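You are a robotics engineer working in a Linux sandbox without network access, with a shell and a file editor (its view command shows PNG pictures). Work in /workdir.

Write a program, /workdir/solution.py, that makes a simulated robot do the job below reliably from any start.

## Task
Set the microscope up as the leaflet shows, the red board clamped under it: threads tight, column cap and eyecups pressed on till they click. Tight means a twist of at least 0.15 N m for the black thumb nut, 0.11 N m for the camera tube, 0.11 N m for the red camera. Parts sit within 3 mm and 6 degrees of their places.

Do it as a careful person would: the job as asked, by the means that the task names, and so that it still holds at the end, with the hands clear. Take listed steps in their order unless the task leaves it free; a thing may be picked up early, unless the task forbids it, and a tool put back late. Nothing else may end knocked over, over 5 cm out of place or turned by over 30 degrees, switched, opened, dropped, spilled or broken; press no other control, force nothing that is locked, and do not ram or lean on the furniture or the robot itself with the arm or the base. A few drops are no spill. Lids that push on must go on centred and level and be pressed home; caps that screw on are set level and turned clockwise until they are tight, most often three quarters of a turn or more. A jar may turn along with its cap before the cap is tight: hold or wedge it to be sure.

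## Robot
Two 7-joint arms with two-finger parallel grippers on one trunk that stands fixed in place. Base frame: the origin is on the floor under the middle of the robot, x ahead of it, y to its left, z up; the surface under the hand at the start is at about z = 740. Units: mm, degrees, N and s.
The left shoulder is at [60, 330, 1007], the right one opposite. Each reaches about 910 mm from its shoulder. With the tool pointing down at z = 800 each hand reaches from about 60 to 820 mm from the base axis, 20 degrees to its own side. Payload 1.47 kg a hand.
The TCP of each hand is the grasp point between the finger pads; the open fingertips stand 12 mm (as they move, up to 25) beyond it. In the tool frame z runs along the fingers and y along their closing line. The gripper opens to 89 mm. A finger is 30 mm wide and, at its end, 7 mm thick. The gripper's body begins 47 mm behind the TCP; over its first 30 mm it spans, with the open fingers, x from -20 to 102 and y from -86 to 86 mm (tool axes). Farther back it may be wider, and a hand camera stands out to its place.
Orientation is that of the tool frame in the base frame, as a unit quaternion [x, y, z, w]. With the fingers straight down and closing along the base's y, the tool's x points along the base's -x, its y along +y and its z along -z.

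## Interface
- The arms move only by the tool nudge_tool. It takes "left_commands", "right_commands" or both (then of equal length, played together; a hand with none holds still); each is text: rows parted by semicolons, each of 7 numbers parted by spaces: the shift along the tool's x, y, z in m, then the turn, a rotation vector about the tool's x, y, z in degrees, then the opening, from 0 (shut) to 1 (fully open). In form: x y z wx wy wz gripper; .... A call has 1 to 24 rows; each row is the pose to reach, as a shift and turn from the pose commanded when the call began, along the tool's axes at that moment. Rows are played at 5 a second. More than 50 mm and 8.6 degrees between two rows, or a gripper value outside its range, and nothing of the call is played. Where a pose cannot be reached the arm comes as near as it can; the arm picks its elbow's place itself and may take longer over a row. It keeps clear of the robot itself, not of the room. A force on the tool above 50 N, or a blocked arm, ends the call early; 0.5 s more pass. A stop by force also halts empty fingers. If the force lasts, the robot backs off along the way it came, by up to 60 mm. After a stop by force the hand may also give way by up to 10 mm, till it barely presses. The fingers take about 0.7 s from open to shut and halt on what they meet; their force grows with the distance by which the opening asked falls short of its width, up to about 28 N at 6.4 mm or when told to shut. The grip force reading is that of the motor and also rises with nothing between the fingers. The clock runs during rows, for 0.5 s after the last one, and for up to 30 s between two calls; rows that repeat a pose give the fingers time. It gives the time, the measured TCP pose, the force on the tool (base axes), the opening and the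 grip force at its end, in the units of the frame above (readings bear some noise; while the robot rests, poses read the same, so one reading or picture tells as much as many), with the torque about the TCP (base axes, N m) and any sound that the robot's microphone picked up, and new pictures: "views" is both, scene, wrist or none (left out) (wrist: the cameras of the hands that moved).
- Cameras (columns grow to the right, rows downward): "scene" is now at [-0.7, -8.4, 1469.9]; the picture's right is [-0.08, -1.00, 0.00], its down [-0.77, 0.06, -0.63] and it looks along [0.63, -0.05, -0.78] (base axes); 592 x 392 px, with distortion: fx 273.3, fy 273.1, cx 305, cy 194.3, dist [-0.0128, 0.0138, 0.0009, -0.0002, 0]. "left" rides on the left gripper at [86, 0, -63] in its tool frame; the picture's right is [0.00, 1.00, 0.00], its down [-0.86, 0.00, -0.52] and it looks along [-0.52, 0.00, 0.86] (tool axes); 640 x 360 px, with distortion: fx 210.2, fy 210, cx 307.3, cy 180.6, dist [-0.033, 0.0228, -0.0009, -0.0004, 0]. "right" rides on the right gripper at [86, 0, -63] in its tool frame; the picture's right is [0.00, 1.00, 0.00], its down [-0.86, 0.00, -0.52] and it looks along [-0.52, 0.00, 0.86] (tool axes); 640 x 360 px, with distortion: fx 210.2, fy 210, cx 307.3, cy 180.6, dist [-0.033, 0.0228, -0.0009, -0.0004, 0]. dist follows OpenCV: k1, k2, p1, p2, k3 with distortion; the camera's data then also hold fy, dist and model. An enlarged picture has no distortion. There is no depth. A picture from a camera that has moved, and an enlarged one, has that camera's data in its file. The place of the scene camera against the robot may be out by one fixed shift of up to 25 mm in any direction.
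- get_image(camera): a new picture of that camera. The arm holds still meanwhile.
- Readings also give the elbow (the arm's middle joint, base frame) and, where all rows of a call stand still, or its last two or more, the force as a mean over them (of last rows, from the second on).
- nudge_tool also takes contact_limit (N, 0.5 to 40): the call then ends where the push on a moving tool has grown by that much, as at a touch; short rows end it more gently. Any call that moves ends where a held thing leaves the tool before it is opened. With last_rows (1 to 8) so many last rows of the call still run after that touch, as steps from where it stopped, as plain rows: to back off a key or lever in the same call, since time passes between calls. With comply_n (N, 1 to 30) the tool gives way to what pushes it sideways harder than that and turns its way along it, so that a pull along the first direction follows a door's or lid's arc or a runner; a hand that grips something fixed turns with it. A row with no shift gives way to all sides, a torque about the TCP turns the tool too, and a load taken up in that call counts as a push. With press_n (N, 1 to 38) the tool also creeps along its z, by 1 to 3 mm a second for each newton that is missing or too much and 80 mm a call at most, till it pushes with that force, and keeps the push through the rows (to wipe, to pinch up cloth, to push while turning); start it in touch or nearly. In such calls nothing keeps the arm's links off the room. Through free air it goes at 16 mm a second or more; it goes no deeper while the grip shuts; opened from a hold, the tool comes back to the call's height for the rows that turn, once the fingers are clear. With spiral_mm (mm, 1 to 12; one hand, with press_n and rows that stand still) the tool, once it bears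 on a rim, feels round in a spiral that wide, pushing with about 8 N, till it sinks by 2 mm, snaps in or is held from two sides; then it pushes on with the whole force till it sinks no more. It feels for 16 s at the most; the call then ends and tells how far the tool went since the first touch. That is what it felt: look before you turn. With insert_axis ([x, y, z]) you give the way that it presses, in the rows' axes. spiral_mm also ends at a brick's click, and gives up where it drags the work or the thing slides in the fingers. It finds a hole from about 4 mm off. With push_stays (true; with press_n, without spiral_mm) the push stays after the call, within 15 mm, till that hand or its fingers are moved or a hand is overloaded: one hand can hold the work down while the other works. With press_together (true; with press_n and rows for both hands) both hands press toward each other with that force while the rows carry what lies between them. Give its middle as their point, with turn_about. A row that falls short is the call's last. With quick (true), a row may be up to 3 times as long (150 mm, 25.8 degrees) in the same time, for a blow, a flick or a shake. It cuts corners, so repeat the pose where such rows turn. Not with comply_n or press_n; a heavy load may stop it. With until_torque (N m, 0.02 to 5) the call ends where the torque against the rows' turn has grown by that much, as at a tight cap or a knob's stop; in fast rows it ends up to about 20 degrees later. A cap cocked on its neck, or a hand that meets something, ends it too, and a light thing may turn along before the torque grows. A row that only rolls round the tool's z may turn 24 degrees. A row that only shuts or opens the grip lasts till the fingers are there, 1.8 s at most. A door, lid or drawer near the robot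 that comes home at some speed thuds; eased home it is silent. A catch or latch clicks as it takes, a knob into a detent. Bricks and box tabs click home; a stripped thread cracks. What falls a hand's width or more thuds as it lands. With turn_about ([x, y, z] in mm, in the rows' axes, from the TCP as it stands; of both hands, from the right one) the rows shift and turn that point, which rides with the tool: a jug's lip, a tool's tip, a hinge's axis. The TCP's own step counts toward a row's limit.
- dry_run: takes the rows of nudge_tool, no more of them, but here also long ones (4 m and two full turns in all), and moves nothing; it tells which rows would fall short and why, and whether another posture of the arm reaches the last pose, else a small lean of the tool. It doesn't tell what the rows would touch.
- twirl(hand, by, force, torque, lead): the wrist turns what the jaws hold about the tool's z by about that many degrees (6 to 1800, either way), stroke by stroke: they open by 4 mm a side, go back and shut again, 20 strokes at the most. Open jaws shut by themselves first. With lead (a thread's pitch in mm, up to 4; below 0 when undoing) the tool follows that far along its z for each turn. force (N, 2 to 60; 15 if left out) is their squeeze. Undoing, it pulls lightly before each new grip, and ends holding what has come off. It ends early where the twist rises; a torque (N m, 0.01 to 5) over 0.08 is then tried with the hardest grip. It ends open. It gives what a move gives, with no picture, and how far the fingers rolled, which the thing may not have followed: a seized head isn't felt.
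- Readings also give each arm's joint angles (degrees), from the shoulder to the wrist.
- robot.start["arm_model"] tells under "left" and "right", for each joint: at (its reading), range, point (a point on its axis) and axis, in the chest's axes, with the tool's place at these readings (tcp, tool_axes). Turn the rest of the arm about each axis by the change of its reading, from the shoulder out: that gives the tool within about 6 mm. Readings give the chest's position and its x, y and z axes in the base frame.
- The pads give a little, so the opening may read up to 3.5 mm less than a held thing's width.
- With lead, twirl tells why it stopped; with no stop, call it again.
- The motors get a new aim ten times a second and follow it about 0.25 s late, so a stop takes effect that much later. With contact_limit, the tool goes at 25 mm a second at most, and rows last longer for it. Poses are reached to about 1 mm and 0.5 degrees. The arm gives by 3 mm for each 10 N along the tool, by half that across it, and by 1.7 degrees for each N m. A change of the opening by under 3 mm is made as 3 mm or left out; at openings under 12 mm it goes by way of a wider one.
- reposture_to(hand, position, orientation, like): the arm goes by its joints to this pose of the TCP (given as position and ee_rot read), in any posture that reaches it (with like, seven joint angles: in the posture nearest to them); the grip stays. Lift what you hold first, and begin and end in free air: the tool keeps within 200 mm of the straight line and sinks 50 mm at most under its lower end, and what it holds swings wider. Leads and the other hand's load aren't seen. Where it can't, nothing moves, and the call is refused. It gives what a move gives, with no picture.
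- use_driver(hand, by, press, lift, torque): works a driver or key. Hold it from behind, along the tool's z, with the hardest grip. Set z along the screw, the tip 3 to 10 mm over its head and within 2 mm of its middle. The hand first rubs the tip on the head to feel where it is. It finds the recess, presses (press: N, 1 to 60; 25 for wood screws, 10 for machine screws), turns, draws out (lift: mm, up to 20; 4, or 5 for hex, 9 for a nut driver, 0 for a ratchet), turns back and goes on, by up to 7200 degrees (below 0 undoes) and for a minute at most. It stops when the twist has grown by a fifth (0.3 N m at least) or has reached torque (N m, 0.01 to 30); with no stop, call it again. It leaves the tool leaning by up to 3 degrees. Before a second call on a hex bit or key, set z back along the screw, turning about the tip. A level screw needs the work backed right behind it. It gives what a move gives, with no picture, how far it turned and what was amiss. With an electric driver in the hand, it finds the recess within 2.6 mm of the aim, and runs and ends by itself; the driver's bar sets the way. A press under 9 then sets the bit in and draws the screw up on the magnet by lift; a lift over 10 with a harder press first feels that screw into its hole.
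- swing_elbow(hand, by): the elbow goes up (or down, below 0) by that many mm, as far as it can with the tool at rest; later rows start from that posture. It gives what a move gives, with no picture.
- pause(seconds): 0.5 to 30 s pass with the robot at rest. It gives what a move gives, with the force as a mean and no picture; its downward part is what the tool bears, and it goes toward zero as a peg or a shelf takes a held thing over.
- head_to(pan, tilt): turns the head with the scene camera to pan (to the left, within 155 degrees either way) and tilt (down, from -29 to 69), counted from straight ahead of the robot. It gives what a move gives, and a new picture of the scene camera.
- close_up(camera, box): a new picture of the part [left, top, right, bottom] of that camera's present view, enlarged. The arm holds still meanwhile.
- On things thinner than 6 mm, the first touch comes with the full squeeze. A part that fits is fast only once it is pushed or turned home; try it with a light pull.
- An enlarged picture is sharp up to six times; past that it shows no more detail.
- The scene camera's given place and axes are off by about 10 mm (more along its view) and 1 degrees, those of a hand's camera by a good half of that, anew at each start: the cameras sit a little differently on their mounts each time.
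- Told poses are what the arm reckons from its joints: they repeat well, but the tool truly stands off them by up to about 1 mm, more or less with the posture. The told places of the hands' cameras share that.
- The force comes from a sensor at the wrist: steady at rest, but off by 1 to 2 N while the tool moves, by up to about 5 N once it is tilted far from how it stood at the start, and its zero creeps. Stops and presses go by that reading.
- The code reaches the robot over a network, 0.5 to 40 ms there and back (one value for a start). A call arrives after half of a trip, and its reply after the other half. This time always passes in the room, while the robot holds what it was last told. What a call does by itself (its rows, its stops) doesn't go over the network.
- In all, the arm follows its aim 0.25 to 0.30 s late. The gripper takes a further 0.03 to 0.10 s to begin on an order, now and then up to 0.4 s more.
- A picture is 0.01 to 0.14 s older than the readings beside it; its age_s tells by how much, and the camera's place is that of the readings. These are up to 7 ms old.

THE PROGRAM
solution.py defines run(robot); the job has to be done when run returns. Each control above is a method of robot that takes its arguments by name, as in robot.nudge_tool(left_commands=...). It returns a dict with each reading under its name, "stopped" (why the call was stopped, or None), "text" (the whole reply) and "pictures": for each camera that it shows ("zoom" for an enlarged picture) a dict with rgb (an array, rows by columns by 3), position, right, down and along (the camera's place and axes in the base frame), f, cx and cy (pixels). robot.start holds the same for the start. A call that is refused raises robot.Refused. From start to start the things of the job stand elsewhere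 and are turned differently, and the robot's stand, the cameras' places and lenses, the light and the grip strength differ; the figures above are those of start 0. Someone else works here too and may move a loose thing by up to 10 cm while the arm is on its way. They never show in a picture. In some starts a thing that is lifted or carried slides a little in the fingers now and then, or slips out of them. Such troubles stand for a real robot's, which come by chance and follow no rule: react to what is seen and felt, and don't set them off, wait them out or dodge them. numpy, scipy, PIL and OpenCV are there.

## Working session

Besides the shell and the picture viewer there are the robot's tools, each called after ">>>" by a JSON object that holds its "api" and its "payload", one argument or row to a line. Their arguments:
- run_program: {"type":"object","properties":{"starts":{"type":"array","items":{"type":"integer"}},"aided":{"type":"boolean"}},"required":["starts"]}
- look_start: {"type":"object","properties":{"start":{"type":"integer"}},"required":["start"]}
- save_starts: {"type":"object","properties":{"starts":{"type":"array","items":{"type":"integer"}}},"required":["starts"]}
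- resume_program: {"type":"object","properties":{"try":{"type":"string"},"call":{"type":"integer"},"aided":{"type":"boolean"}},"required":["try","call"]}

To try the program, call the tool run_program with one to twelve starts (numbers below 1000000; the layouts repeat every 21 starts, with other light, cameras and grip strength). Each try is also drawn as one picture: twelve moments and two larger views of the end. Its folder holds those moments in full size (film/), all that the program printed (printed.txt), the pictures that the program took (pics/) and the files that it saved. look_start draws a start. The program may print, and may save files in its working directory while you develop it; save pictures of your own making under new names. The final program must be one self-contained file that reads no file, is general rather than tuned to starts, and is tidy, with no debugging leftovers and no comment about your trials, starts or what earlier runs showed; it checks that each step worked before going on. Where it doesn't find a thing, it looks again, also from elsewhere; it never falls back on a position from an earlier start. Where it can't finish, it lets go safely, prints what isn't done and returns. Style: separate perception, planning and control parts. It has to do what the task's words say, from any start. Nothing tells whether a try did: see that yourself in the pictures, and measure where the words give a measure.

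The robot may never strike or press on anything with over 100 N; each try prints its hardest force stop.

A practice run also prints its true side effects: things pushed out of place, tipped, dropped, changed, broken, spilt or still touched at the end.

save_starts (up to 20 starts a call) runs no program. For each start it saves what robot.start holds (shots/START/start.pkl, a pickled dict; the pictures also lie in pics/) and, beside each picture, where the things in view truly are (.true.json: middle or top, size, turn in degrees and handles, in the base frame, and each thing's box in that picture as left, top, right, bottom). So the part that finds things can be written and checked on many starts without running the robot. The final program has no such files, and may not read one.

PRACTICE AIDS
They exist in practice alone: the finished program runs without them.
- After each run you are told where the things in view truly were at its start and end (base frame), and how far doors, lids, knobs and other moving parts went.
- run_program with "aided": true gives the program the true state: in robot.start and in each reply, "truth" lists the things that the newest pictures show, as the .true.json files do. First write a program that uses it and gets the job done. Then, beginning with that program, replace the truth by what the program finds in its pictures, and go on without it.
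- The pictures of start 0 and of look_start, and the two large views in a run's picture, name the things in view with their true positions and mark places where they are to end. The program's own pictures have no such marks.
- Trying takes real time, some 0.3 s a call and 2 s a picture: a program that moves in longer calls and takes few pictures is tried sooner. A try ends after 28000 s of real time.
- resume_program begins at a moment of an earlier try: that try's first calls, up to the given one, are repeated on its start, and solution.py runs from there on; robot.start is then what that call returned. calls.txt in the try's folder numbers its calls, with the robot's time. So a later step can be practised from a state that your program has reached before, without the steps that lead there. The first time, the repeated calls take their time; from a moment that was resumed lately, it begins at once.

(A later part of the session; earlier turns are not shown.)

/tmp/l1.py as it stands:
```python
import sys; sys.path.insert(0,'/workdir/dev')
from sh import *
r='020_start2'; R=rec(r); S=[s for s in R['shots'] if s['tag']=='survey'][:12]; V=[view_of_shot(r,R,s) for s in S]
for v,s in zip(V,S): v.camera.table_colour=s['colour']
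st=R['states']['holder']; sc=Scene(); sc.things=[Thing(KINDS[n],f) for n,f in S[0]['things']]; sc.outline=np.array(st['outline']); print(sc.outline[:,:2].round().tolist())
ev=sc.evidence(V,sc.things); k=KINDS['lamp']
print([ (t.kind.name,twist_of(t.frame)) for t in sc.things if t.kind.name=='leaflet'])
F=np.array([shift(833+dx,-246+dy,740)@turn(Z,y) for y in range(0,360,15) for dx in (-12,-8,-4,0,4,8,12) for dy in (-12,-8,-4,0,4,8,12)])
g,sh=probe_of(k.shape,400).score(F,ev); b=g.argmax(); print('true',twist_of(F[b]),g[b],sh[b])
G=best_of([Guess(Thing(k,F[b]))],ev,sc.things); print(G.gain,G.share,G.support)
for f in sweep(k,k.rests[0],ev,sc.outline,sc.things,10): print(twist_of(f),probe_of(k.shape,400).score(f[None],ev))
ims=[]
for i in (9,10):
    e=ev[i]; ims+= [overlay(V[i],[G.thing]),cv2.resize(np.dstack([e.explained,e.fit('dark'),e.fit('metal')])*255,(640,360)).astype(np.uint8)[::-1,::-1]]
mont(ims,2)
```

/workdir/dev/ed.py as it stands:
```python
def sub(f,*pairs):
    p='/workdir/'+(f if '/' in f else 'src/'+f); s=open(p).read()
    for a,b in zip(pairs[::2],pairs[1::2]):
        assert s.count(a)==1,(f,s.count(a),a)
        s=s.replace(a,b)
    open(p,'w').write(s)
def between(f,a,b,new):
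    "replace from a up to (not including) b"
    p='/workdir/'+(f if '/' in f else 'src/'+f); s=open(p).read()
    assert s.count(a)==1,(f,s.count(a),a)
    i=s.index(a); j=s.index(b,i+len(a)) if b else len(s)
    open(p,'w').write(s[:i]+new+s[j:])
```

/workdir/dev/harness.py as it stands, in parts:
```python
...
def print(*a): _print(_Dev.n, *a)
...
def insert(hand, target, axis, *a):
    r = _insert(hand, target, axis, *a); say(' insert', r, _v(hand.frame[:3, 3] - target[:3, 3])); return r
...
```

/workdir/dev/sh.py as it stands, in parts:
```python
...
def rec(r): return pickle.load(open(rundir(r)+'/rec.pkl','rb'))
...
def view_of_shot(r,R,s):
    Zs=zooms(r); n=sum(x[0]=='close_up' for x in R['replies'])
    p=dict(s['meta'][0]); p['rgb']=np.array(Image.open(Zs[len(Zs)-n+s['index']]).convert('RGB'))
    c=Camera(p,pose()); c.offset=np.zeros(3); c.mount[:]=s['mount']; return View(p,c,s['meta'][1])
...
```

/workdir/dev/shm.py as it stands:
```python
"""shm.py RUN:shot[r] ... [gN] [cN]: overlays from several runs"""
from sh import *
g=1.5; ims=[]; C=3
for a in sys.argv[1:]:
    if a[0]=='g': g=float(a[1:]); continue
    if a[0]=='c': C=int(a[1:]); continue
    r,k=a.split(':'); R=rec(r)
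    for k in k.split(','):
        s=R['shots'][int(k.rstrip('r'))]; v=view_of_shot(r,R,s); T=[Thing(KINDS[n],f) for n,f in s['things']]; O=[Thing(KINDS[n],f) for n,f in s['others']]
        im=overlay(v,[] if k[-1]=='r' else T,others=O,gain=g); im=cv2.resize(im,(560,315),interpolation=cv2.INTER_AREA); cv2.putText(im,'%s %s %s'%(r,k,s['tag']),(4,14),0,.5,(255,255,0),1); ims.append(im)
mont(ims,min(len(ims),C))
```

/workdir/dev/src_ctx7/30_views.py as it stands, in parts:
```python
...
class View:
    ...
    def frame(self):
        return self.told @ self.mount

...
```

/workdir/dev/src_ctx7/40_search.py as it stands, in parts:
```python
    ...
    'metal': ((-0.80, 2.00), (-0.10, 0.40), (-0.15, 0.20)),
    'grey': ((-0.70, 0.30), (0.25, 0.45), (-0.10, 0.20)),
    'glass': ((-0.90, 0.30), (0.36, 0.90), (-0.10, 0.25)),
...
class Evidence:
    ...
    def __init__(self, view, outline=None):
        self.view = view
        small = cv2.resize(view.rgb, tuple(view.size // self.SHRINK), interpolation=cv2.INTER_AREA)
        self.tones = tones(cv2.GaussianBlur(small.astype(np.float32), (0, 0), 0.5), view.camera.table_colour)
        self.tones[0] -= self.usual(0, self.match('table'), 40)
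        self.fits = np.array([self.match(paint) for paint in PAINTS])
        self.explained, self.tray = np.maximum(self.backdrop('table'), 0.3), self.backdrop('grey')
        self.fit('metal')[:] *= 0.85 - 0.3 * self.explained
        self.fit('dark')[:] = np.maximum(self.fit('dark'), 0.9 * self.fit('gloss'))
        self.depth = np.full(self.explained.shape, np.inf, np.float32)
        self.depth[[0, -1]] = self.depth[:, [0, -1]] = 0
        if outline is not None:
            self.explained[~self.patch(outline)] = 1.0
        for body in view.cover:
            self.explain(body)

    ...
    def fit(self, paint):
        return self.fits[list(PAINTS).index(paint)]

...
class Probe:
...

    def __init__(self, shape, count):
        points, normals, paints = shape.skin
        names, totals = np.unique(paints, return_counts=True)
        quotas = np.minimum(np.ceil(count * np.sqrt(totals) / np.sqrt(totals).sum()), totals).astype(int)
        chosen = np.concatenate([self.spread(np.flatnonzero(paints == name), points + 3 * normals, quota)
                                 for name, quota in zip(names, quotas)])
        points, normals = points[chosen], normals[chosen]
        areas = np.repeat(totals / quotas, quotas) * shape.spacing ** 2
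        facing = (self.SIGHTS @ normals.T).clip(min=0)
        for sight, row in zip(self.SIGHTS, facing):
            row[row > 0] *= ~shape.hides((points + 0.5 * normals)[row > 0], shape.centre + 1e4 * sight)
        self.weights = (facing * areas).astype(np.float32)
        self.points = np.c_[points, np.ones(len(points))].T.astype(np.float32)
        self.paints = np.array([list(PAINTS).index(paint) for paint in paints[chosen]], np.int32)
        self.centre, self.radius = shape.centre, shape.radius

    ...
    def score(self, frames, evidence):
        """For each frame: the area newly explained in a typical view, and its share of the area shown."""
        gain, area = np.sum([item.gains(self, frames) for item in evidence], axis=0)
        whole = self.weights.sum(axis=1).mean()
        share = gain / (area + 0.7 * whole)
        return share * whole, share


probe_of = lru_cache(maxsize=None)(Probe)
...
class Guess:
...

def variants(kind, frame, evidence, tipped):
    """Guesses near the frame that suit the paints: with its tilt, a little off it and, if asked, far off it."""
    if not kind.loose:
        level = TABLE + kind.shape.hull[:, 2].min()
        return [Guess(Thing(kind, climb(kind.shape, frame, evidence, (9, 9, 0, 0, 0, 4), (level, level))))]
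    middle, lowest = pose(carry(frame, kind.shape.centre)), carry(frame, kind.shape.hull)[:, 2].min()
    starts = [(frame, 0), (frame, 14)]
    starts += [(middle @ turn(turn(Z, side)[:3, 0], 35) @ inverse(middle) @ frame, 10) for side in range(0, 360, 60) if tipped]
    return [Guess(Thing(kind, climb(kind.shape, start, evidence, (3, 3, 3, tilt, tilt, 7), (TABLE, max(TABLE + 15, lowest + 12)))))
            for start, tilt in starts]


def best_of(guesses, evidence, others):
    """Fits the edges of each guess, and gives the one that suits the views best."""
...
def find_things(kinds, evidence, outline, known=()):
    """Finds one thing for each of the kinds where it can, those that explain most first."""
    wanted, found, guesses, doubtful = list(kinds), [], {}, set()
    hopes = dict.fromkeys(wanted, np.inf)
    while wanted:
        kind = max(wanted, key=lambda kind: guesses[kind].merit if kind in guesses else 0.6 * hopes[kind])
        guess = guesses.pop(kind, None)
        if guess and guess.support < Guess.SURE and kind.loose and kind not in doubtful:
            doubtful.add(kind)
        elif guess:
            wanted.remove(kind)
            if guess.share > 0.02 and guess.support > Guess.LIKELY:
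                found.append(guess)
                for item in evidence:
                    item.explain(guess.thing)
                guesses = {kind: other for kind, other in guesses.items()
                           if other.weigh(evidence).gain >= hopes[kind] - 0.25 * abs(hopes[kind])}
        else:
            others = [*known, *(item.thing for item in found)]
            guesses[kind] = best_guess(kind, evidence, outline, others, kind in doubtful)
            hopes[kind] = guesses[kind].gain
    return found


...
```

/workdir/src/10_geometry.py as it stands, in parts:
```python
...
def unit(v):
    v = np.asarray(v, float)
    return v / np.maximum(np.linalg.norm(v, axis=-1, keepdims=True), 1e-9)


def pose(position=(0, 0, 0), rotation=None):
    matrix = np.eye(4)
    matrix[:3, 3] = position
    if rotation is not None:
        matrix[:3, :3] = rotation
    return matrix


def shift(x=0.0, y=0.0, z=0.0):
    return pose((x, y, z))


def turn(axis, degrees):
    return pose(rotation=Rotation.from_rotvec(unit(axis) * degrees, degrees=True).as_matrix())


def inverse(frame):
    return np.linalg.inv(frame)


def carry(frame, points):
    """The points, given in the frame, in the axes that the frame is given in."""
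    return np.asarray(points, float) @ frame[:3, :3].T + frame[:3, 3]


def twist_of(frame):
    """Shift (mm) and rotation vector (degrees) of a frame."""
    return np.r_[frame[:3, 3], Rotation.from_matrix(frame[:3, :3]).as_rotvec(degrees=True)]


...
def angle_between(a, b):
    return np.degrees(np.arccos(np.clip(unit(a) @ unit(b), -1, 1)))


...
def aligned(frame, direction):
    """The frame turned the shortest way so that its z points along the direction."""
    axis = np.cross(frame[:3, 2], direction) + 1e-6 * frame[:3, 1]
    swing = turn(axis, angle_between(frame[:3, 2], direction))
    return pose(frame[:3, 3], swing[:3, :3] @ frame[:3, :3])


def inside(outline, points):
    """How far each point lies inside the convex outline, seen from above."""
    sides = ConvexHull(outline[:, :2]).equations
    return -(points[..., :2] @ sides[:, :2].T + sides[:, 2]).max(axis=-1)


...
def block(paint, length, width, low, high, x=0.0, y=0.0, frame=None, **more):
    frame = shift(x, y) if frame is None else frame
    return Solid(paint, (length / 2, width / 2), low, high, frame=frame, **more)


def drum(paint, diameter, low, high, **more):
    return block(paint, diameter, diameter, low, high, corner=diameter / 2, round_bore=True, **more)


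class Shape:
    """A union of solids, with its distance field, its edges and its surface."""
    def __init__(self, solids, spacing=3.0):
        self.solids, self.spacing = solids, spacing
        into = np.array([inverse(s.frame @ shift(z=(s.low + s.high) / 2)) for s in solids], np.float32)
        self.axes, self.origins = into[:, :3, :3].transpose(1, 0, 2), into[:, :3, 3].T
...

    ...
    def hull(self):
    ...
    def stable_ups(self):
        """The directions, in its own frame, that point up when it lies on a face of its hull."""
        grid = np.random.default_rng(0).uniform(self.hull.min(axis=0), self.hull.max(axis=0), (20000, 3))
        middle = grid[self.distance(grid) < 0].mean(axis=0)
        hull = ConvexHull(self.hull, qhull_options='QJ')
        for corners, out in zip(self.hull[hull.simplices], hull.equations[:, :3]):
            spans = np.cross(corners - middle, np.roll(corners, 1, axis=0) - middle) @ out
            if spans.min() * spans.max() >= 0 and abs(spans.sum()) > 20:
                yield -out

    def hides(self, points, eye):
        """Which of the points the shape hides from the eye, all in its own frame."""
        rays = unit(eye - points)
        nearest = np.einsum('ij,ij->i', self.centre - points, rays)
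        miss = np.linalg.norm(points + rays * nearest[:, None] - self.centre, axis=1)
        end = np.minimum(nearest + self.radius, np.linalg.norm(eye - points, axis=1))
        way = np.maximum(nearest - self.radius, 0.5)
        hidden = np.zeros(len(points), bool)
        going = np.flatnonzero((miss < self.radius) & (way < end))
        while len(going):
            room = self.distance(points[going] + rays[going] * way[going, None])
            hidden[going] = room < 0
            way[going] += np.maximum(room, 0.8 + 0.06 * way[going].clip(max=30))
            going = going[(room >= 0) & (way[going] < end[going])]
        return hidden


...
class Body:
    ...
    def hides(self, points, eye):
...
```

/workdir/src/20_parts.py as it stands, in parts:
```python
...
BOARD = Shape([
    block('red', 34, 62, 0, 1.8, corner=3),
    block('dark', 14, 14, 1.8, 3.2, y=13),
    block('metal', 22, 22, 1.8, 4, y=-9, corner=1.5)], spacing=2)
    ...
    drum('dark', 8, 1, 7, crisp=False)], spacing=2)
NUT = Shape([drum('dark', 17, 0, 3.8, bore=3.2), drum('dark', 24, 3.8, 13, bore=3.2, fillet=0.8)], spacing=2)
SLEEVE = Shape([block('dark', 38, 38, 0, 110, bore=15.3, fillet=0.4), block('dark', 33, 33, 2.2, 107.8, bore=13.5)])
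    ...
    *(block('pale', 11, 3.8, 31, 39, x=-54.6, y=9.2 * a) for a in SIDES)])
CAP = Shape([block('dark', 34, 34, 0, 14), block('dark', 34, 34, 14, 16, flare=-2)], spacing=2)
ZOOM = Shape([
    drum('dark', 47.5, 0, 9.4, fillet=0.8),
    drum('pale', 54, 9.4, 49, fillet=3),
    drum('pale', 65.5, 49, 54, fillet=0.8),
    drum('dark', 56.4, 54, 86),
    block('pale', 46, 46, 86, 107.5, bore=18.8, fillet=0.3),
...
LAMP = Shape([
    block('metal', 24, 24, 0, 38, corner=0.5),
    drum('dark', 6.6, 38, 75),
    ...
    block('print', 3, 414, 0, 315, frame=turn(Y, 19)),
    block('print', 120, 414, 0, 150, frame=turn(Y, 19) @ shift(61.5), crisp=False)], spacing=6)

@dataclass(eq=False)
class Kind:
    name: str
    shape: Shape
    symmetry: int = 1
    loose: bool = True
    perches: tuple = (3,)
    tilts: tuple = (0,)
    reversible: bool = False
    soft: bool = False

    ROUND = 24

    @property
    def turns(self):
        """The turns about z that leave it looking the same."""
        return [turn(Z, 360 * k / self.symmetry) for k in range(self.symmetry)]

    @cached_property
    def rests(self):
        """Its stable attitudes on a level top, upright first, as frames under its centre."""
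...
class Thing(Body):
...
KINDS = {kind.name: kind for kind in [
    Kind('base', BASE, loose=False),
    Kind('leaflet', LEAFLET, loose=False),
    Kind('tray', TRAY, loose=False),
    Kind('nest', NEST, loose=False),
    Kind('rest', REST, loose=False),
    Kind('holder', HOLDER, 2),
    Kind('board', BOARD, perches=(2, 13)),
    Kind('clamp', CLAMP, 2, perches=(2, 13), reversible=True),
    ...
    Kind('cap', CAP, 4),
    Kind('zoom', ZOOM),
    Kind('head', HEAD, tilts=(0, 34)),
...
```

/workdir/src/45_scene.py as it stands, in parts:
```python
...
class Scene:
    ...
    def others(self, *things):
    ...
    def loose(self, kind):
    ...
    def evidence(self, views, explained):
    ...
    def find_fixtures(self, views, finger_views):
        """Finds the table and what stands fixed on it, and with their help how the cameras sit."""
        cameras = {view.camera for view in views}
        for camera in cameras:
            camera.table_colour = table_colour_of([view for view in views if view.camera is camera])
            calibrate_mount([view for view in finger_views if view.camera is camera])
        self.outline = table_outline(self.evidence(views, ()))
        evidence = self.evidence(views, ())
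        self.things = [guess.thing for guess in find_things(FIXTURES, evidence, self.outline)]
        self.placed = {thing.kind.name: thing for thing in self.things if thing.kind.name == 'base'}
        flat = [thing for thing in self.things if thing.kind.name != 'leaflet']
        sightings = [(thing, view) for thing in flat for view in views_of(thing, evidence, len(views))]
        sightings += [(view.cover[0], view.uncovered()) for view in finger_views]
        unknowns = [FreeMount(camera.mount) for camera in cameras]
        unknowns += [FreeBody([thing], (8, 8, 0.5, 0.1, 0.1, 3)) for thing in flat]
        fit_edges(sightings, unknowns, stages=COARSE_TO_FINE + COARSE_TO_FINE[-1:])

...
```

```bash
cd /workdir/dev; cp -r ../src src_ctx9; cat > /tmp/e1.py <<'E'
from ed import *
sub('20_parts.py',
"NUT = Shape([drum('dark', 17, 0, 3.8, bore=3.2), drum('dark', 24, 3.8, 13, bore=3.2, fillet=0.8)], spacing=2)",
"NUT = Shape([drum('dark', 14, 0, 4, bore=4), drum('dark', 24, 4, 13, bore=3.2, fillet=0.8)], spacing=2)",
"CAP = Shape([block('dark', 34, 34, 0, 14), block('dark', 34, 34, 14, 16, flare=-2)], spacing=2)",
"""CAP = Shape([
    block('dark', 34, 34, 0, 14, bore=13.2),
    block('dark', 30, 30, 11, 14, crisp=False),
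    block('dark', 34, 34, 14, 16, flare=-2)], spacing=2)""",
"block('metal', 24, 24, 0, 38, corner=0.5),","block('mirror', 24, 24, 0, 38, corner=0.5),",
"block('print', 120, 414, 0, 150,","block('print', 120, 414, 0, 150,",
"""    soft: bool = False

    ROUND""","""    soft: bool = False
    mark: str = None

    ROUND""",
"Kind('board', BOARD, perches=(2, 13)),","Kind('board', BOARD, perches=(2, 13), mark='dark'),",
"Kind('zoom', ZOOM),","Kind('zoom', ZOOM, mark='red'),")
sub('40_search.py',
"""    'grey': ((-0.70""","""    'mirror': ((-0.80, 2.00), (-0.10, 0.40), (-0.15, 0.20)),
    'grey': ((-0.70""",
"""        self.fit('dark')[:] = np""","""        self.fit('mirror')[:] *= 0.85
        self.fit('dark')[:] = np""")
E
PYTHONPATH=. python3 /tmp/e1.py; export OMP_NUM_THREADS=1 OPENBLAS_NUM_THREADS=1; python3 /tmp/l1.py | tail -12; grep -n "refit clamp" ../runs/020_start8/log.txt | cut -c1-200;  grep " survey " ../runs/020_start8/log.txt | cut -c1-900 | head -1; python3 -c "
from lib import *
for k in ('nut','cap','eyecup','tube','eyepiece','zoom','lamp','camera','head','arm','holder','sleeve','clamp','board'):
    print(k,[round(angle_between(r[:3,2],Z)) for r in KINDS[k].rests])"
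```

```text
true [ 833. -234.  740.   -0.   -0.  -90.] 102.92401172311294 0.055847134151838874
122.22510905958981 0.06632001559302997 0.5812111842607784
[ 386.19 -592.72  743.      0.      0.    168.  ] (array([43.86]), array([0.02]))
[ 377.46 -595.81  743.     -0.     -0.   -144.  ] (array([12.94]), array([0.01]))
[ 667.46 -721.15  743.      0.      0.     96.  ] (array([39.67]), array([0.02]))
[ 974.54 -707.6   743.      0.      0.    180.  ] (array([-9.15]), array([-0.]))
[ 962.99 -708.82  743.      0.      0.     12.  ] (array([-32.71]), array([-0.02]))
[ 965.79 -720.4   743.      0.      0.     60.  ] (array([-39.19]), array([-0.02]))
[ 386.42 -597.06  743.      0.      0.     72.  ] (array([26.35]), array([0.01]))
[ 974.04 -493.26  743.      0.      0.    156.  ] (array([-9.42]), array([-0.01]))
[ 971.62 -710.29  743.     -0.     -0.   -120.  ] (array([-32.5]), array([-0.02]))
[ 974.04 -488.51  743.     -0.     -0.   -156.  ] (array([-11.59]), array([-0.01]))
103: refit clamp True (559.9 -316.1 757.0) tilt 0.0 d (-0.6 1.2 0.0) a0.6 q(0.96 0.95) shot 52
105: refit clamp True (559.5 -316.7 757.0) tilt 0.0 d (-0.4 -0.6 0.0) a0.2 q(0.83 0.88) shot 53
137: refit clamp True (865.3 -446.1 757.0) tilt 0.0 d (4.6 2.1 0.0) a1.0 q(0.05 0.33 0.16 0.18 0.23 0.09 0.13 0.15 0.49) shot 62
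171: refit clamp False (857.3 -437.9 758.1) tilt 5.4 d (0.0 0.0 0.0) a0.0 q(0.33 0.28 0.17 0.27 0.16 0.23 0.27 0.18 0.25) shot 87
201: refit clamp True (864.8 -445.3 757.0) tilt 0.0 d (6.8 2.4 0.0) a0.5 q(0.08 0.42 0.18 0.14 0.16 0.16 0.19 0.30 0.49) shot 112
235: refit clamp True (865.4 -426.0 769.7) tilt 3.6 d (16.7 6.6 0.6) a4.0 q(0.46 0.48 0.29 0.40 0.46 0.30 0.42 0.35 0.41) shot 133
274: refit clamp False (858.1 -442.9 758.2) tilt 5.0 d (0.0 0.0 0.0) a0.0 q(0.34 0.19 0.19 0.15 0.15 0.23 0.25 0.29 0.33) shot 158
304: refit clamp False (855.8 -445.4 759.3) tilt 7.8 d (0.0 0.0 0.0) a0.0 q(0.31 0.26 0.28 0.46 0.17 0.23 0.27 0.22 0.15) shot 183
 survey 423s False 24 leaflet(949 -200 870) t0; tray(524 -331 749) t0; rest(667 351 748) t0; nest(527 180 751) t0; board(564 -237 755) t0; sleeve(646 176 795) t0; holder(683 -283 758) t0; lamp(794 -232 786) t0; lamp(783 -326 786) t0; nut(490 -402 753) t0; eyecup(421 -332 747) t0; eyecup(434 -140 747) t0; nut(497 0 747) t0; clamp(561 -317 757) t0; tube(634 -536 754) t90; camera(656 -405 762) t0; arm(552 363 776) t4; head(819 166 784) t0; cap(766 -431 748) t0; eyepiece(447 279 764) t0; clamp(861 -448 757) t0; eyepiece(492 58 764) t0; zoom(926 -447 796) t37 shot 11
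nut [0, 180, 90]
cap [0, 90, 180]
eyecup [0, 80, 180]
tube [0, 90, 180]
eyepiece [0, 90, 180]
zoom [0, 113, 180, 65, 82, 82, 82, 82, 82, 82, 82, 82, 82]
lamp [0, 90, 146, 72, 90, 90]
camera [0, 90, 90, 49, 180]
head [0, 90, 90, 35, 38, 72, 52, 44, 150, 162, 35, 52, 102]
arm [0, 90, 90, 119, 165, 96, 90, 119]
holder [0, 90, 90, 138, 180]
sleeve [0, 90]
clamp [0, 90, 90]
board [0, 90, 90, 90, 180, 90]
```

```bash
cd /workdir/dev; export OMP_NUM_THREADS=1 OPENBLAS_NUM_THREADS=1; python3 shm.py 020_start8:3,4,5,7,9,10,11,62,133 g1.3
```

```text
(no output)
```

View /tmp/m.png

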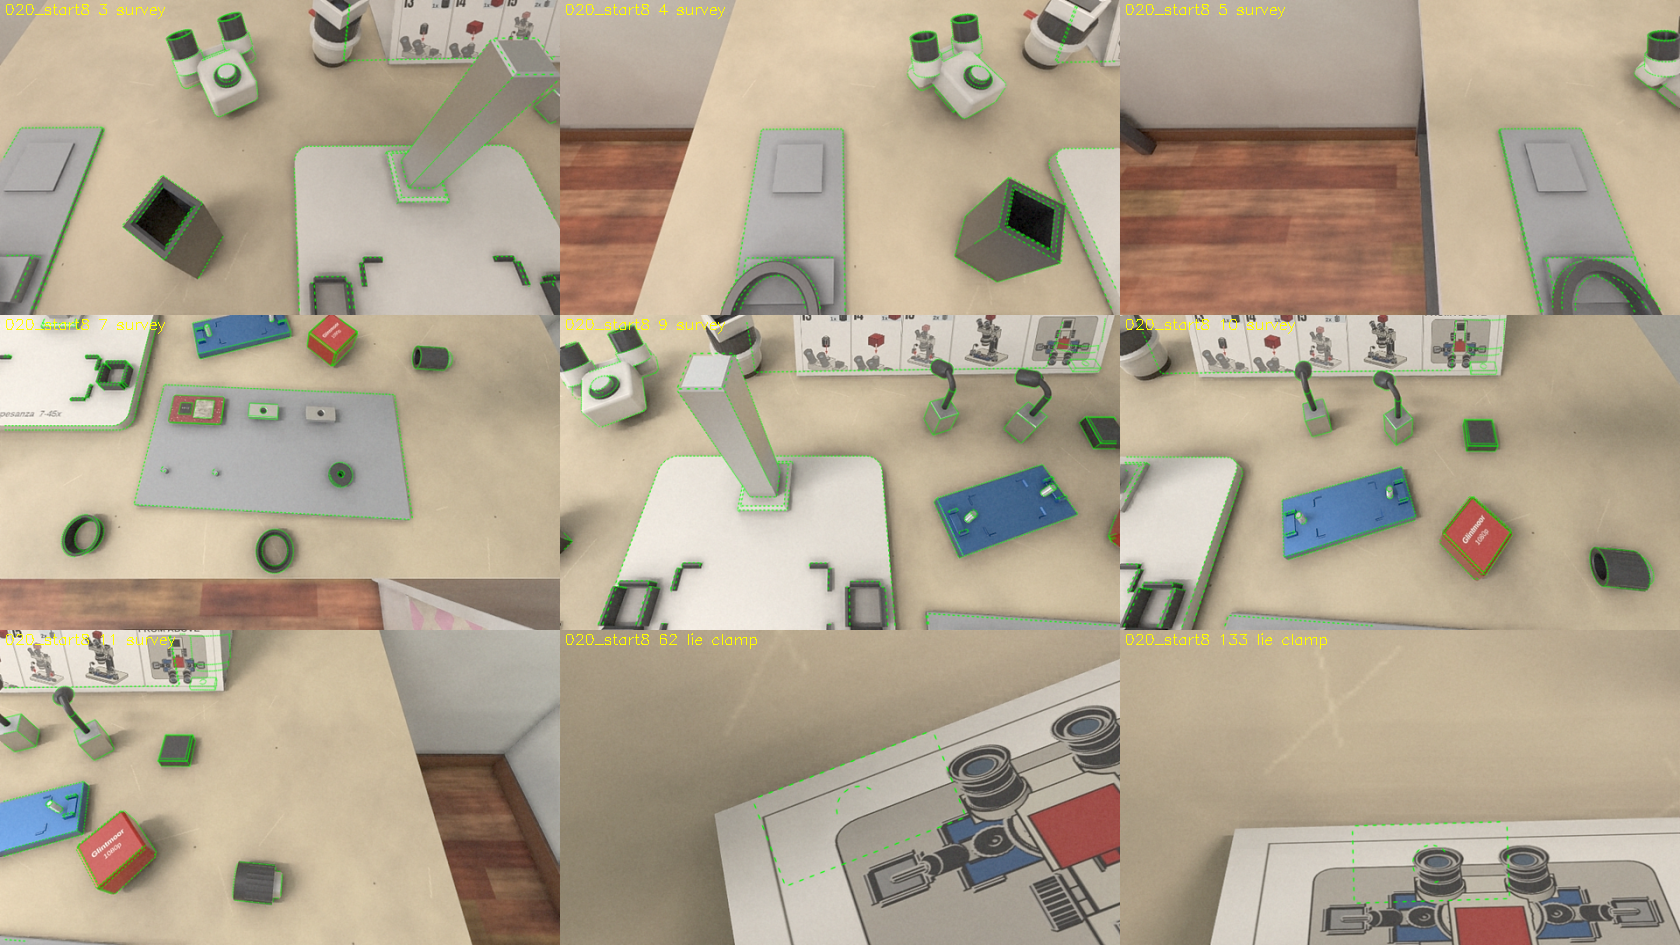

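```bash
cd /workdir/dev; export OMP_NUM_THREADS=1 OPENBLAS_NUM_THREADS=1; cat > /tmp/l2.py <<'E'
import sys; sys.path.insert(0,'/workdir/dev')
from sh import *
for r in sys.argv[1:]:
    R=rec(r); S=[s for s in R['shots'] if s['tag']=='survey'][:12]; V=[view_of_shot(r,R,s) for s in S]
    for v,s in zip(V,S): v.camera.table_colour=s['colour']
    st=R['states']['holder']; sc=Scene(); sc.things=[Thing(KINDS[n],f) for n,f in S[0]['things'] if not KINDS[n].loose]; sc.outline=np.array(st['outline'])
    L=[t for t in sc.things if t.kind.name=='leaflet'][0]; O=sc.others(L); ev=sc.evidence(V,O); t0=time.time()
    G=[Guess(Thing(L.kind,L.frame@shift(y=s))) for s in range(-96,97,12)]; b=best_of(G,ev,O)
    print(r,twist_of(L.frame)[[0,1,5]],'->',twist_of(b.thing.frame)[[0,1,5]],'%.0fs'%(time.time()-t0)); print('   ',' '.join('%.0f:%.0f/%.0f'%(g.thing.frame[1,3],100*g.support,100*g.gain/b.gain) for g in G))
E
python3 /tmp/l2.py 020_start{0,2,3,4,5} & python3 /tmp/l2.py 020_start{6,7,8,9,10,11} > /tmp/o2; wait; cat /tmp/o2
```

```text
020_start0 [ 845.99 -300.93   -0.87] -> [ 848.42 -300.09   -0.79] 2s
    -397:42/67 -384:44/73 -373:52/75 -364:48/74 -345:50/79 -337:51/78 -327:32/82 -311:39/98 -300:45/100 -289:38/85 -280:33/84 -264:33/68 -256:33/59 -244:32/66 -231:28/42 -213:27/36 -202:28/26
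020_start2 [ 867.43 -271.04   -1.57] -> [ 865.78 -271.23   -1.53] 1s
    -367:39/60 -358:40/63 -341:45/69 -334:45/70 -318:44/78 -307:46/79 -295:45/85 -283:46/91 -271:54/100 -261:53/99 -248:45/86 -237:41/79 -221:41/60 -208:40/55 -197:30/45 -191:29/43 -176:30/36
020_start3 [ 840.83 -372.76    3.84] -> [ 841.96 -372.38    3.87] 1s
    -467:39/55 -455:40/62 -442:47/68 -436:39/72 -422:38/82 -411:39/85 -396:39/87 -383:45/88 -372:53/100 -361:51/83 -351:46/68 -335:41/70 -324:42/58 -314:40/60 -303:41/58 -290:41/58 -278:41/57
020_start4 [ 847.6  -481.59   -8.97] -> [ 847.62 -480.53   -9.05] 1s
    -575:55/68 -566:57/64 -548:67/78 -545:70/75 -524:64/86 -516:67/88 -506:66/85 -488:71/99 -481:76/100 -470:75/93 -456:67/75 -449:55/68 -433:56/55 -423:56/56 -409:52/50 -398:49/49 -386:48/44
020_start5 [ 879.86 -235.18   -0.95] -> [ 881.66 -220.14   -0.87] 1s
    -333:42/56 -319:42/60 -306:45/68 -296:49/70 -282:42/76 -270:44/81 -255:47/93 -246:47/101 -231:53/108 -220:57/100 -210:53/95 -201:48/91 -185:49/80 -178:47/75 -165:48/68 -155:47/58 -133:45/52
020_start6 [ 847.22 -287.27    0.17] -> [ 850.88 -285.77    1.07] 2s
    -384:28/65 -369:30/74 -361:37/73 -350:27/76 -335:22/79 -322:23/81 -309:24/91 -299:28/96 -286:37/100 -275:27/89 -265:21/81 -249:22/64 -241:27/53 -230:27/63 -215:23/39 -199:23/37 -189:24/24
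020_start7 [ 869.35 -332.88   -2.09] -> [ 872.14 -333.19   -2.11] 1s
    -431:52/69 -419:55/74 -403:65/77 -397:61/82 -380:62/91 -372:67/89 -360:67/87 -342:72/94 -333:77/100 -322:76/90 -313:70/79 -295:61/75 -288:62/72 -278:59/65 -262:55/62 -251:53/58 -235:54/28
020_start8 [ 867.45 -201.48    1.02] -> [ 869.45 -271.74    1.29] 1s
    -298:46/86 -283:48/84 -272:55/100 -261:53/95 -247:46/77 -235:42/85 -221:45/73 -214:44/75 -199:44/81 -188:38/70 -174:32/77 -166:37/63 -157:43/62 -140:32/51 -132:31/50 -115:33/46 -108:31/44
020_start9 [ 874.1  -240.64    0.09] -> [ 873.07 -238.8     0.07] 1s
    -340:31/63 -325:31/71 -312:33/72 -301:33/74 -289:30/82 -273:31/82 -265:30/97 -251:31/102 -239:37/100 -229:37/93 -219:32/88 -203:27/80 -192:29/74 -186:29/70 -171:29/68 -158:27/66 -142:31/52
020_start10 [ 878.18 -325.31   -0.54] -> [ 879.59 -324.74   -0.74] 1s
    -422:27/66 -408:30/73 -394:34/79 -390:35/80 -371:32/85 -360:33/84 -349:33/87 -333:34/99 -325:41/100 -313:37/94 -304:32/86 -287:28/85 -279:30/77 -269:30/74 -253:28/64 -243:25/44 -226:28/34
020_start11 [ 858.45 -233.62   -3.37] -> [ 857.77 -233.13   -3.35] 1s
    -329:31/55 -316:32/62 -306:38/62 -294:30/77 -279:35/79 -268:35/79 -258:35/87 -243:44/99 -233:46/100 -224:40/86 -208:36/79 -197:37/67 -187:37/57 -177:40/62 -166:48/52 -146:47/53 -136:47/40
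```

```bash
cd /workdir/dev; export OMP_NUM_THREADS=1 OPENBLAS_NUM_THREADS=1; cat > /tmp/e2.py <<'E'
from ed import *
between('10_geometry.py',"        hull = ConvexHull(self.hull, qhull_options='QJ')\n","    def hides(self, points, eye):\n        \"\"\"Which","""        hull = ConvexHull(self.hull, qhull_options='QJ')
        for corners, out in zip(self.hull[hull.simplices], hull.equations[:, :3]):
            level = inverse(aligned(pose(), out))
            area = np.linalg.norm(np.cross(*(corners[1:] - corners[0]))) / 2
            if area > 4 and inside(carry(level, corners), carry(level, middle)) > -0.8:
                yield -out

""")
sub('20_parts.py',"    mark: str = None\n","    mark: str = None\n    guises: int = 1\n",
"mark='dark')","mark='dark', guises=2)","mark='red')","mark='red', guises=4)",
"""class Kind:
""","""class Kind:
    \"\"\"It is the same in as many turns as its symmetry tells; in as many as its guises, but for one painted mark.

    It mostly lies at one of its tilts, and at one of its perches over the table.
    \"\"\"
""")
sub('40_search.py',"""    def __init__(self, shape, count):
        points, normals, paints = shape.skin
        names, totals = np.unique(paints, return_counts=True)
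""","""    def __init__(self, shape, count, only=None):
        points, normals, paints = shape.skin
        names, totals = np.unique(paints[paints == only] if only else paints, return_counts=True)
""",
"""def variants(kind, frame""","""def heed_mark(thing, evidence):
    \"\"\"Turns the thing into that of its guises whose mark is where the views show it.\"\"\"
    if thing.kind.mark:
        frames = np.array([thing.frame @ turn(Z, angle) for angle in range(0, 360, 360 // thing.kind.guises)])
        shares = probe_of(thing.shape, 40, thing.kind.mark).score(frames, evidence)[1]
        thing.frame = frames[shares.argmax() if shares.max() > shares[0] + 0.1 else 0]


def lookalikes(thing, eye):
    \"\"\"Frames in which a small thing shows nearly the same outline: end for end, and mirrored in the line of sight.\"\"\"
    middle, axis, sight = pose(thing.shape.centre), thing.frame[:3, 2], unit(eye - thing.centre)
    mirrored = 2 * (axis @ sight) * sight - axis
    ways = (-axis, mirrored, -mirrored) if thing.shape.radius < 30 and not thing.kind.reversible else ()
    return [aligned(thing.frame @ middle, way) @ inverse(middle) for way in ways]


def variants(kind, frame""",
"""                found.append(guess)
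""","""                found.append(guess)
                heed_mark(guess.thing, evidence)
""")
sub('45_scene.py',"""        self.placed = {thing.kind.name: thing for thing in self.things if thing.kind.name == 'base'}
""","""        for leaflet in self.loose(KINDS['leaflet']):
            slid = [Guess(Thing(leaflet.kind, leaflet.frame @ shift(y=slide))) for slide in range(-96, 97, 12)]
            leaflet.frame = best_of(slid, self.evidence(views, self.others(leaflet)), self.others(leaflet)).thing.frame
        self.placed = {thing.kind.name: thing for thing in self.things if thing.kind.name == 'base'}
""")
E
PYTHONPATH=. python3 /tmp/e2.py;  python3 -c "
from lib import *
for k in ('nut','cap','eyecup','tube','eyepiece','zoom','lamp','camera','head','arm','holder','sleeve','clamp','board'):
    print(k,round(KINDS[k].shape.radius),[round(angle_between(r[:3,2],Z)) for r in KINDS[k].rests])"
cat > /tmp/k1.py <<'E'
import sys; sys.path.insert(0,'/workdir/dev')
from sh import *
for d in sorted(glob.glob('/workdir/runs/020*/rec.pkl')):
    r=d.split('/')[-2]; R=pickle.load(open(d,'rb'))
    import sh; sh.rundir=lambda r:'/workdir/runs/'+r
    def vs(S):
        V=[view_of_shot(r,R,s) for s in S]
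        for v,s in zip(V,S): v.camera.table_colour=s['colour']
        return V
    sc=Scene(); sc.outline=np.array(R['states']['holder']['outline'])
    def test(tag,t,V,O):
        frames=np.array([t.frame@turn(Z,a) for a in range(0,360,360//t.kind.guises)])
        print(r,tag,t.kind.name,probe_of(t.shape,40,t.kind.mark).score(frames,sc.evidence(V,O))[1])
    S=[s for s in R['shots'] if s['tag']=='survey'][:12]; T=[Thing(KINDS[n],f) for n,f in S[0]['things']]
    for t in T:
        if t.kind.mark: test('survey',t,vs(S),[o for o in T if o is not t])
    for i,s in enumerate(R['shots']):
        if s['tag'] in('lie zoom','lie board','placed') and s['things'][0][0] in('zoom','board'):
            test('%d %s'%(i,s['tag']),Thing(KINDS[s['things'][0][0]],s['things'][0][1]),vs([s]),[Thing(KINDS[n],f) for n,f in s['others']])
E
python3 /tmp/k1.py
```

```text
nut 15 [0, 90, 180, 39]
cap 25 [0, 90, 180]
eyecup 21 [0, 80, 180]
tube 27 [0, 90, 180]
eyepiece 28 [0, 90, 180]
zoom 66 [0, 113, 180, 90, 65, 90, 90, 82, 82, 90, 90, 90, 82, 90, 82]
lamp 54 [0, 90, 146, 72, 77, 90, 90]
camera 36 [0, 90, 90, 125, 49, 180]
head 72 [0, 90, 90, 35, 38, 72, 52, 130, 44, 90, 150, 162, 29, 52, 102, 90, 130]
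arm 90 [0, 90, 90, 119, 165, 96, 90, 119]
holder 72 [0, 90, 90, 138, 180]
sleeve 62 [0, 90]
clamp 20 [0, 90, 90]
board 35 [0, 90, 90, 90, 168, 168, 90]
020_start0 survey board [ 0.11 -0.27]
020_start0 survey zoom [ 0.14 -0.78 -0.6  -0.52]
020_start0 20 lie board board [ 0.35 -0.23]
020_start0 21 lie board board [ 0.22 -0.22]
020_start0 29 placed board [ 0.32 -0.71]
020_start0 143 lie zoom zoom [ 0.42 -0.69 -0.7  -0.69]
020_start0 144 lie zoom zoom [ 0.48 -0.69 -0.47 -0.69]
020_start0 169 lie zoom zoom [-0.44  0.   -0.16 -0.17]
020_start0 170 lie zoom zoom [-0.5   0.   -0.32 -0.18]
020_start0 191 lie zoom zoom [-0.68  0.   -0.4  -0.41]
020_start0 192 lie zoom zoom [-0.7   0.   -0.28 -0.54]
020_start0 217 lie zoom zoom [-0.71 -0.13  0.   -0.71]
020_start0 218 lie zoom zoom [-0.71 -0.21 -0.21 -0.7 ]
020_start0 243 lie zoom zoom [-0.14 -0.24 -0.69  0.  ]
020_start0 244 lie zoom zoom [-0.07 -0.52 -0.7   0.  ]
020_start0 252 placed zoom [ 0.44 -0.7  -0.7  -0.61]
020_start0 280 placed zoom [ 0.   -0.69  0.   -0.7 ]
020_start0 284 placed zoom [ 0.   -0.69 -0.35 -0.7 ]
020_start0 287 placed zoom [ 0.  -0.6 -0.7 -0.7]
020_start0 291 placed zoom [0. 0. 0. 0.]
020_start10 survey board [ 0.07 -0.27]
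020_start10 survey zoom [ 0.56 -0.64 -0.56 -0.39]
020_start10 68 lie board board [ 0.33 -0.21]
020_start10 69 lie board board [ 0.21 -0.23]
020_start10 77 placed board [ 0.28 -0.75]
020_start10 164 lie zoom zoom [ 0.48 -0.57 -0.69 -0.7 ]
020_start10 165 lie zoom zoom [ 0.49 -0.21 -0.68 -0.53]
020_start10 186 lie zoom zoom [ 0.    0.35 -0.32 -0.7 ]
020_start10 187 lie zoom zoom [ 0.    0.39 -0.22 -0.68]
020_start10 212 lie zoom zoom [ 0.34 -0.6   0.   -0.49]
020_start11 survey board [ 0.16 -0.26]
020_start11 survey zoom [ 0.46 -0.55 -0.7  -0.82]
020_start11 20 lie board board [ 0.35 -0.21]
020_start11 21 lie board board [ 0.3  -0.14]
020_start11 29 placed board [ 0.32 -0.64]
020_start2 survey board [ 0.08 -0.27]
020_start2 survey zoom [-0.71  0.53 -0.74 -0.7 ]
020_start2 42 lie board board [ 0.27 -0.24]
020_start2 43 lie board board [ 0.48 -0.23]
020_start2 51 placed board [ 0.25 -0.78]
020_start2 163 lie zoom zoom [ 0.    0.48 -0.42 -0.7 ]
020_start2 164 lie zoom zoom [ 0.    0.45 -0.52 -0.68]
020_start2 172 placed zoom [ 0.    0.4  -0.61 -0.68]
020_start2 178 placed zoom [ 0.    0.48 -0.51 -0.7 ]
020_start2 181 placed zoom [ 0.    0.   -0.59  0.  ]
020_start2 185 placed zoom [-0.12  0.   -0.65  0.  ]
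020_start3 survey board [ 0.17 -0.26]
020_start3 survey zoom [-0.55 -0.59 -0.66  0.19]
020_start3 20 lie board board [ 0.33 -0.23]
020_start3 21 lie board board [ 0.25 -0.21]
020_start3 29 placed board [ 0.28 -0.78]
020_start3 92 lie zoom zoom [-0.69 -0.7  -0.69  0.31]
020_start3 93 lie zoom zoom [-0.66 -0.48 -0.69  0.25]
020_start3 101 placed zoom [-0.45 -0.65 -0.69  0.48]
020_start3 107 placed zoom [ 0.   -0.69 -0.43  0.49]
020_start3 110 placed zoom [ 0.    0.   -0.59  0.  ]
020_start4 survey board [ 0.12 -0.27]
020_start4 survey zoom [ 0.6  -0.6  -0.7  -0.66]
020_start5 survey board [ 0.18 -0.25]
020_start5 survey zoom [-0.62 -0.54  0.53 -0.81]
020_start5 42 lie board board [ 0.36 -0.2 ]
020_start5 43 lie board board [ 0.32 -0.19]
020_start5 51 placed board [ 0.32 -0.68]
020_start6 survey board [ 0.17 -0.27]
020_start6 survey zoom [ 0.51 -0.55 -0.83 -0.63]
020_start6 20 lie board board [ 0.24 -0.23]
020_start6 21 lie board board [ 0.24 -0.23]
020_start6 29 placed board [ 0.28 -0.78]
020_start6 114 lie zoom zoom [ 0.42 -0.7  -0.7  -0.33]
020_start6 115 lie zoom zoom [ 0.49 -0.53 -0.7   0.  ]
020_start6 127 placed zoom [ 0.4  -0.44 -0.69  0.  ]
020_start6 133 placed zoom [ 0.   -0.68 -0.6  -0.7 ]
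020_start6 136 placed zoom [ 0.    0.   -0.69  0.  ]
020_start7 survey board [ 0.2  -0.24]
020_start7 survey zoom [-0.75  0.43 -0.73 -0.54]
020_start7 26 lie board board [ 0.38 -0.16]
020_start7 27 lie board board [ 0.37 -0.23]
020_start7 35 placed board [ 0.34 -0.65]
020_start7 130 lie zoom zoom [-0.7   0.44 -0.45 -0.69]
020_start7 131 lie zoom zoom [-0.7   0.44  0.   -0.58]
020_start7 139 placed zoom [-0.7   0.45  0.   -0.7 ]
020_start7 145 placed zoom [ 0.   -0.04 -0.58 -0.11]
020_start7 148 placed zoom [ 0.    0.   -0.45  0.  ]
020_start7 152 placed zoom [0. 0. 0. 0.]
020_start8 survey board [ 0.19 -0.24]
020_start8 survey zoom [-0.59 -0.4  -0.54  0.  ]
020_start8 42 lie board board [ 0.33 -0.1 ]
020_start8 43 lie board board [ 0.29 -0.18]
020_start8 51 placed board [ 0.29 -0.46]
020_start9 survey board [ 0.07 -0.28]
020_start9 survey zoom [ 0.5  -0.64 -0.61 -0.75]
020_start9 20 lie board board [ 0.35 -0.23]
020_start9 21 lie board board [ 0.26 -0.23]
020_start9 29 placed board [ 0.25 -0.78]
020_start9 176 lie zoom zoom [ 0.35 -0.27 -0.7   0.  ]
020_start9 177 lie zoom zoom [ 0.49 -0.6  -0.7   0.  ]
020_start9 185 placed zoom [ 0.41 -0.4  -0.7   0.  ]
020_start9 191 placed zoom [ 0.   -0.69 -0.45 -0.7 ]
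020_start9 194 placed zoom [ 0.    0.   -0.55  0.  ]
020_start9 198 placed zoom [ 0.    0.   -0.11  0.  ]
```

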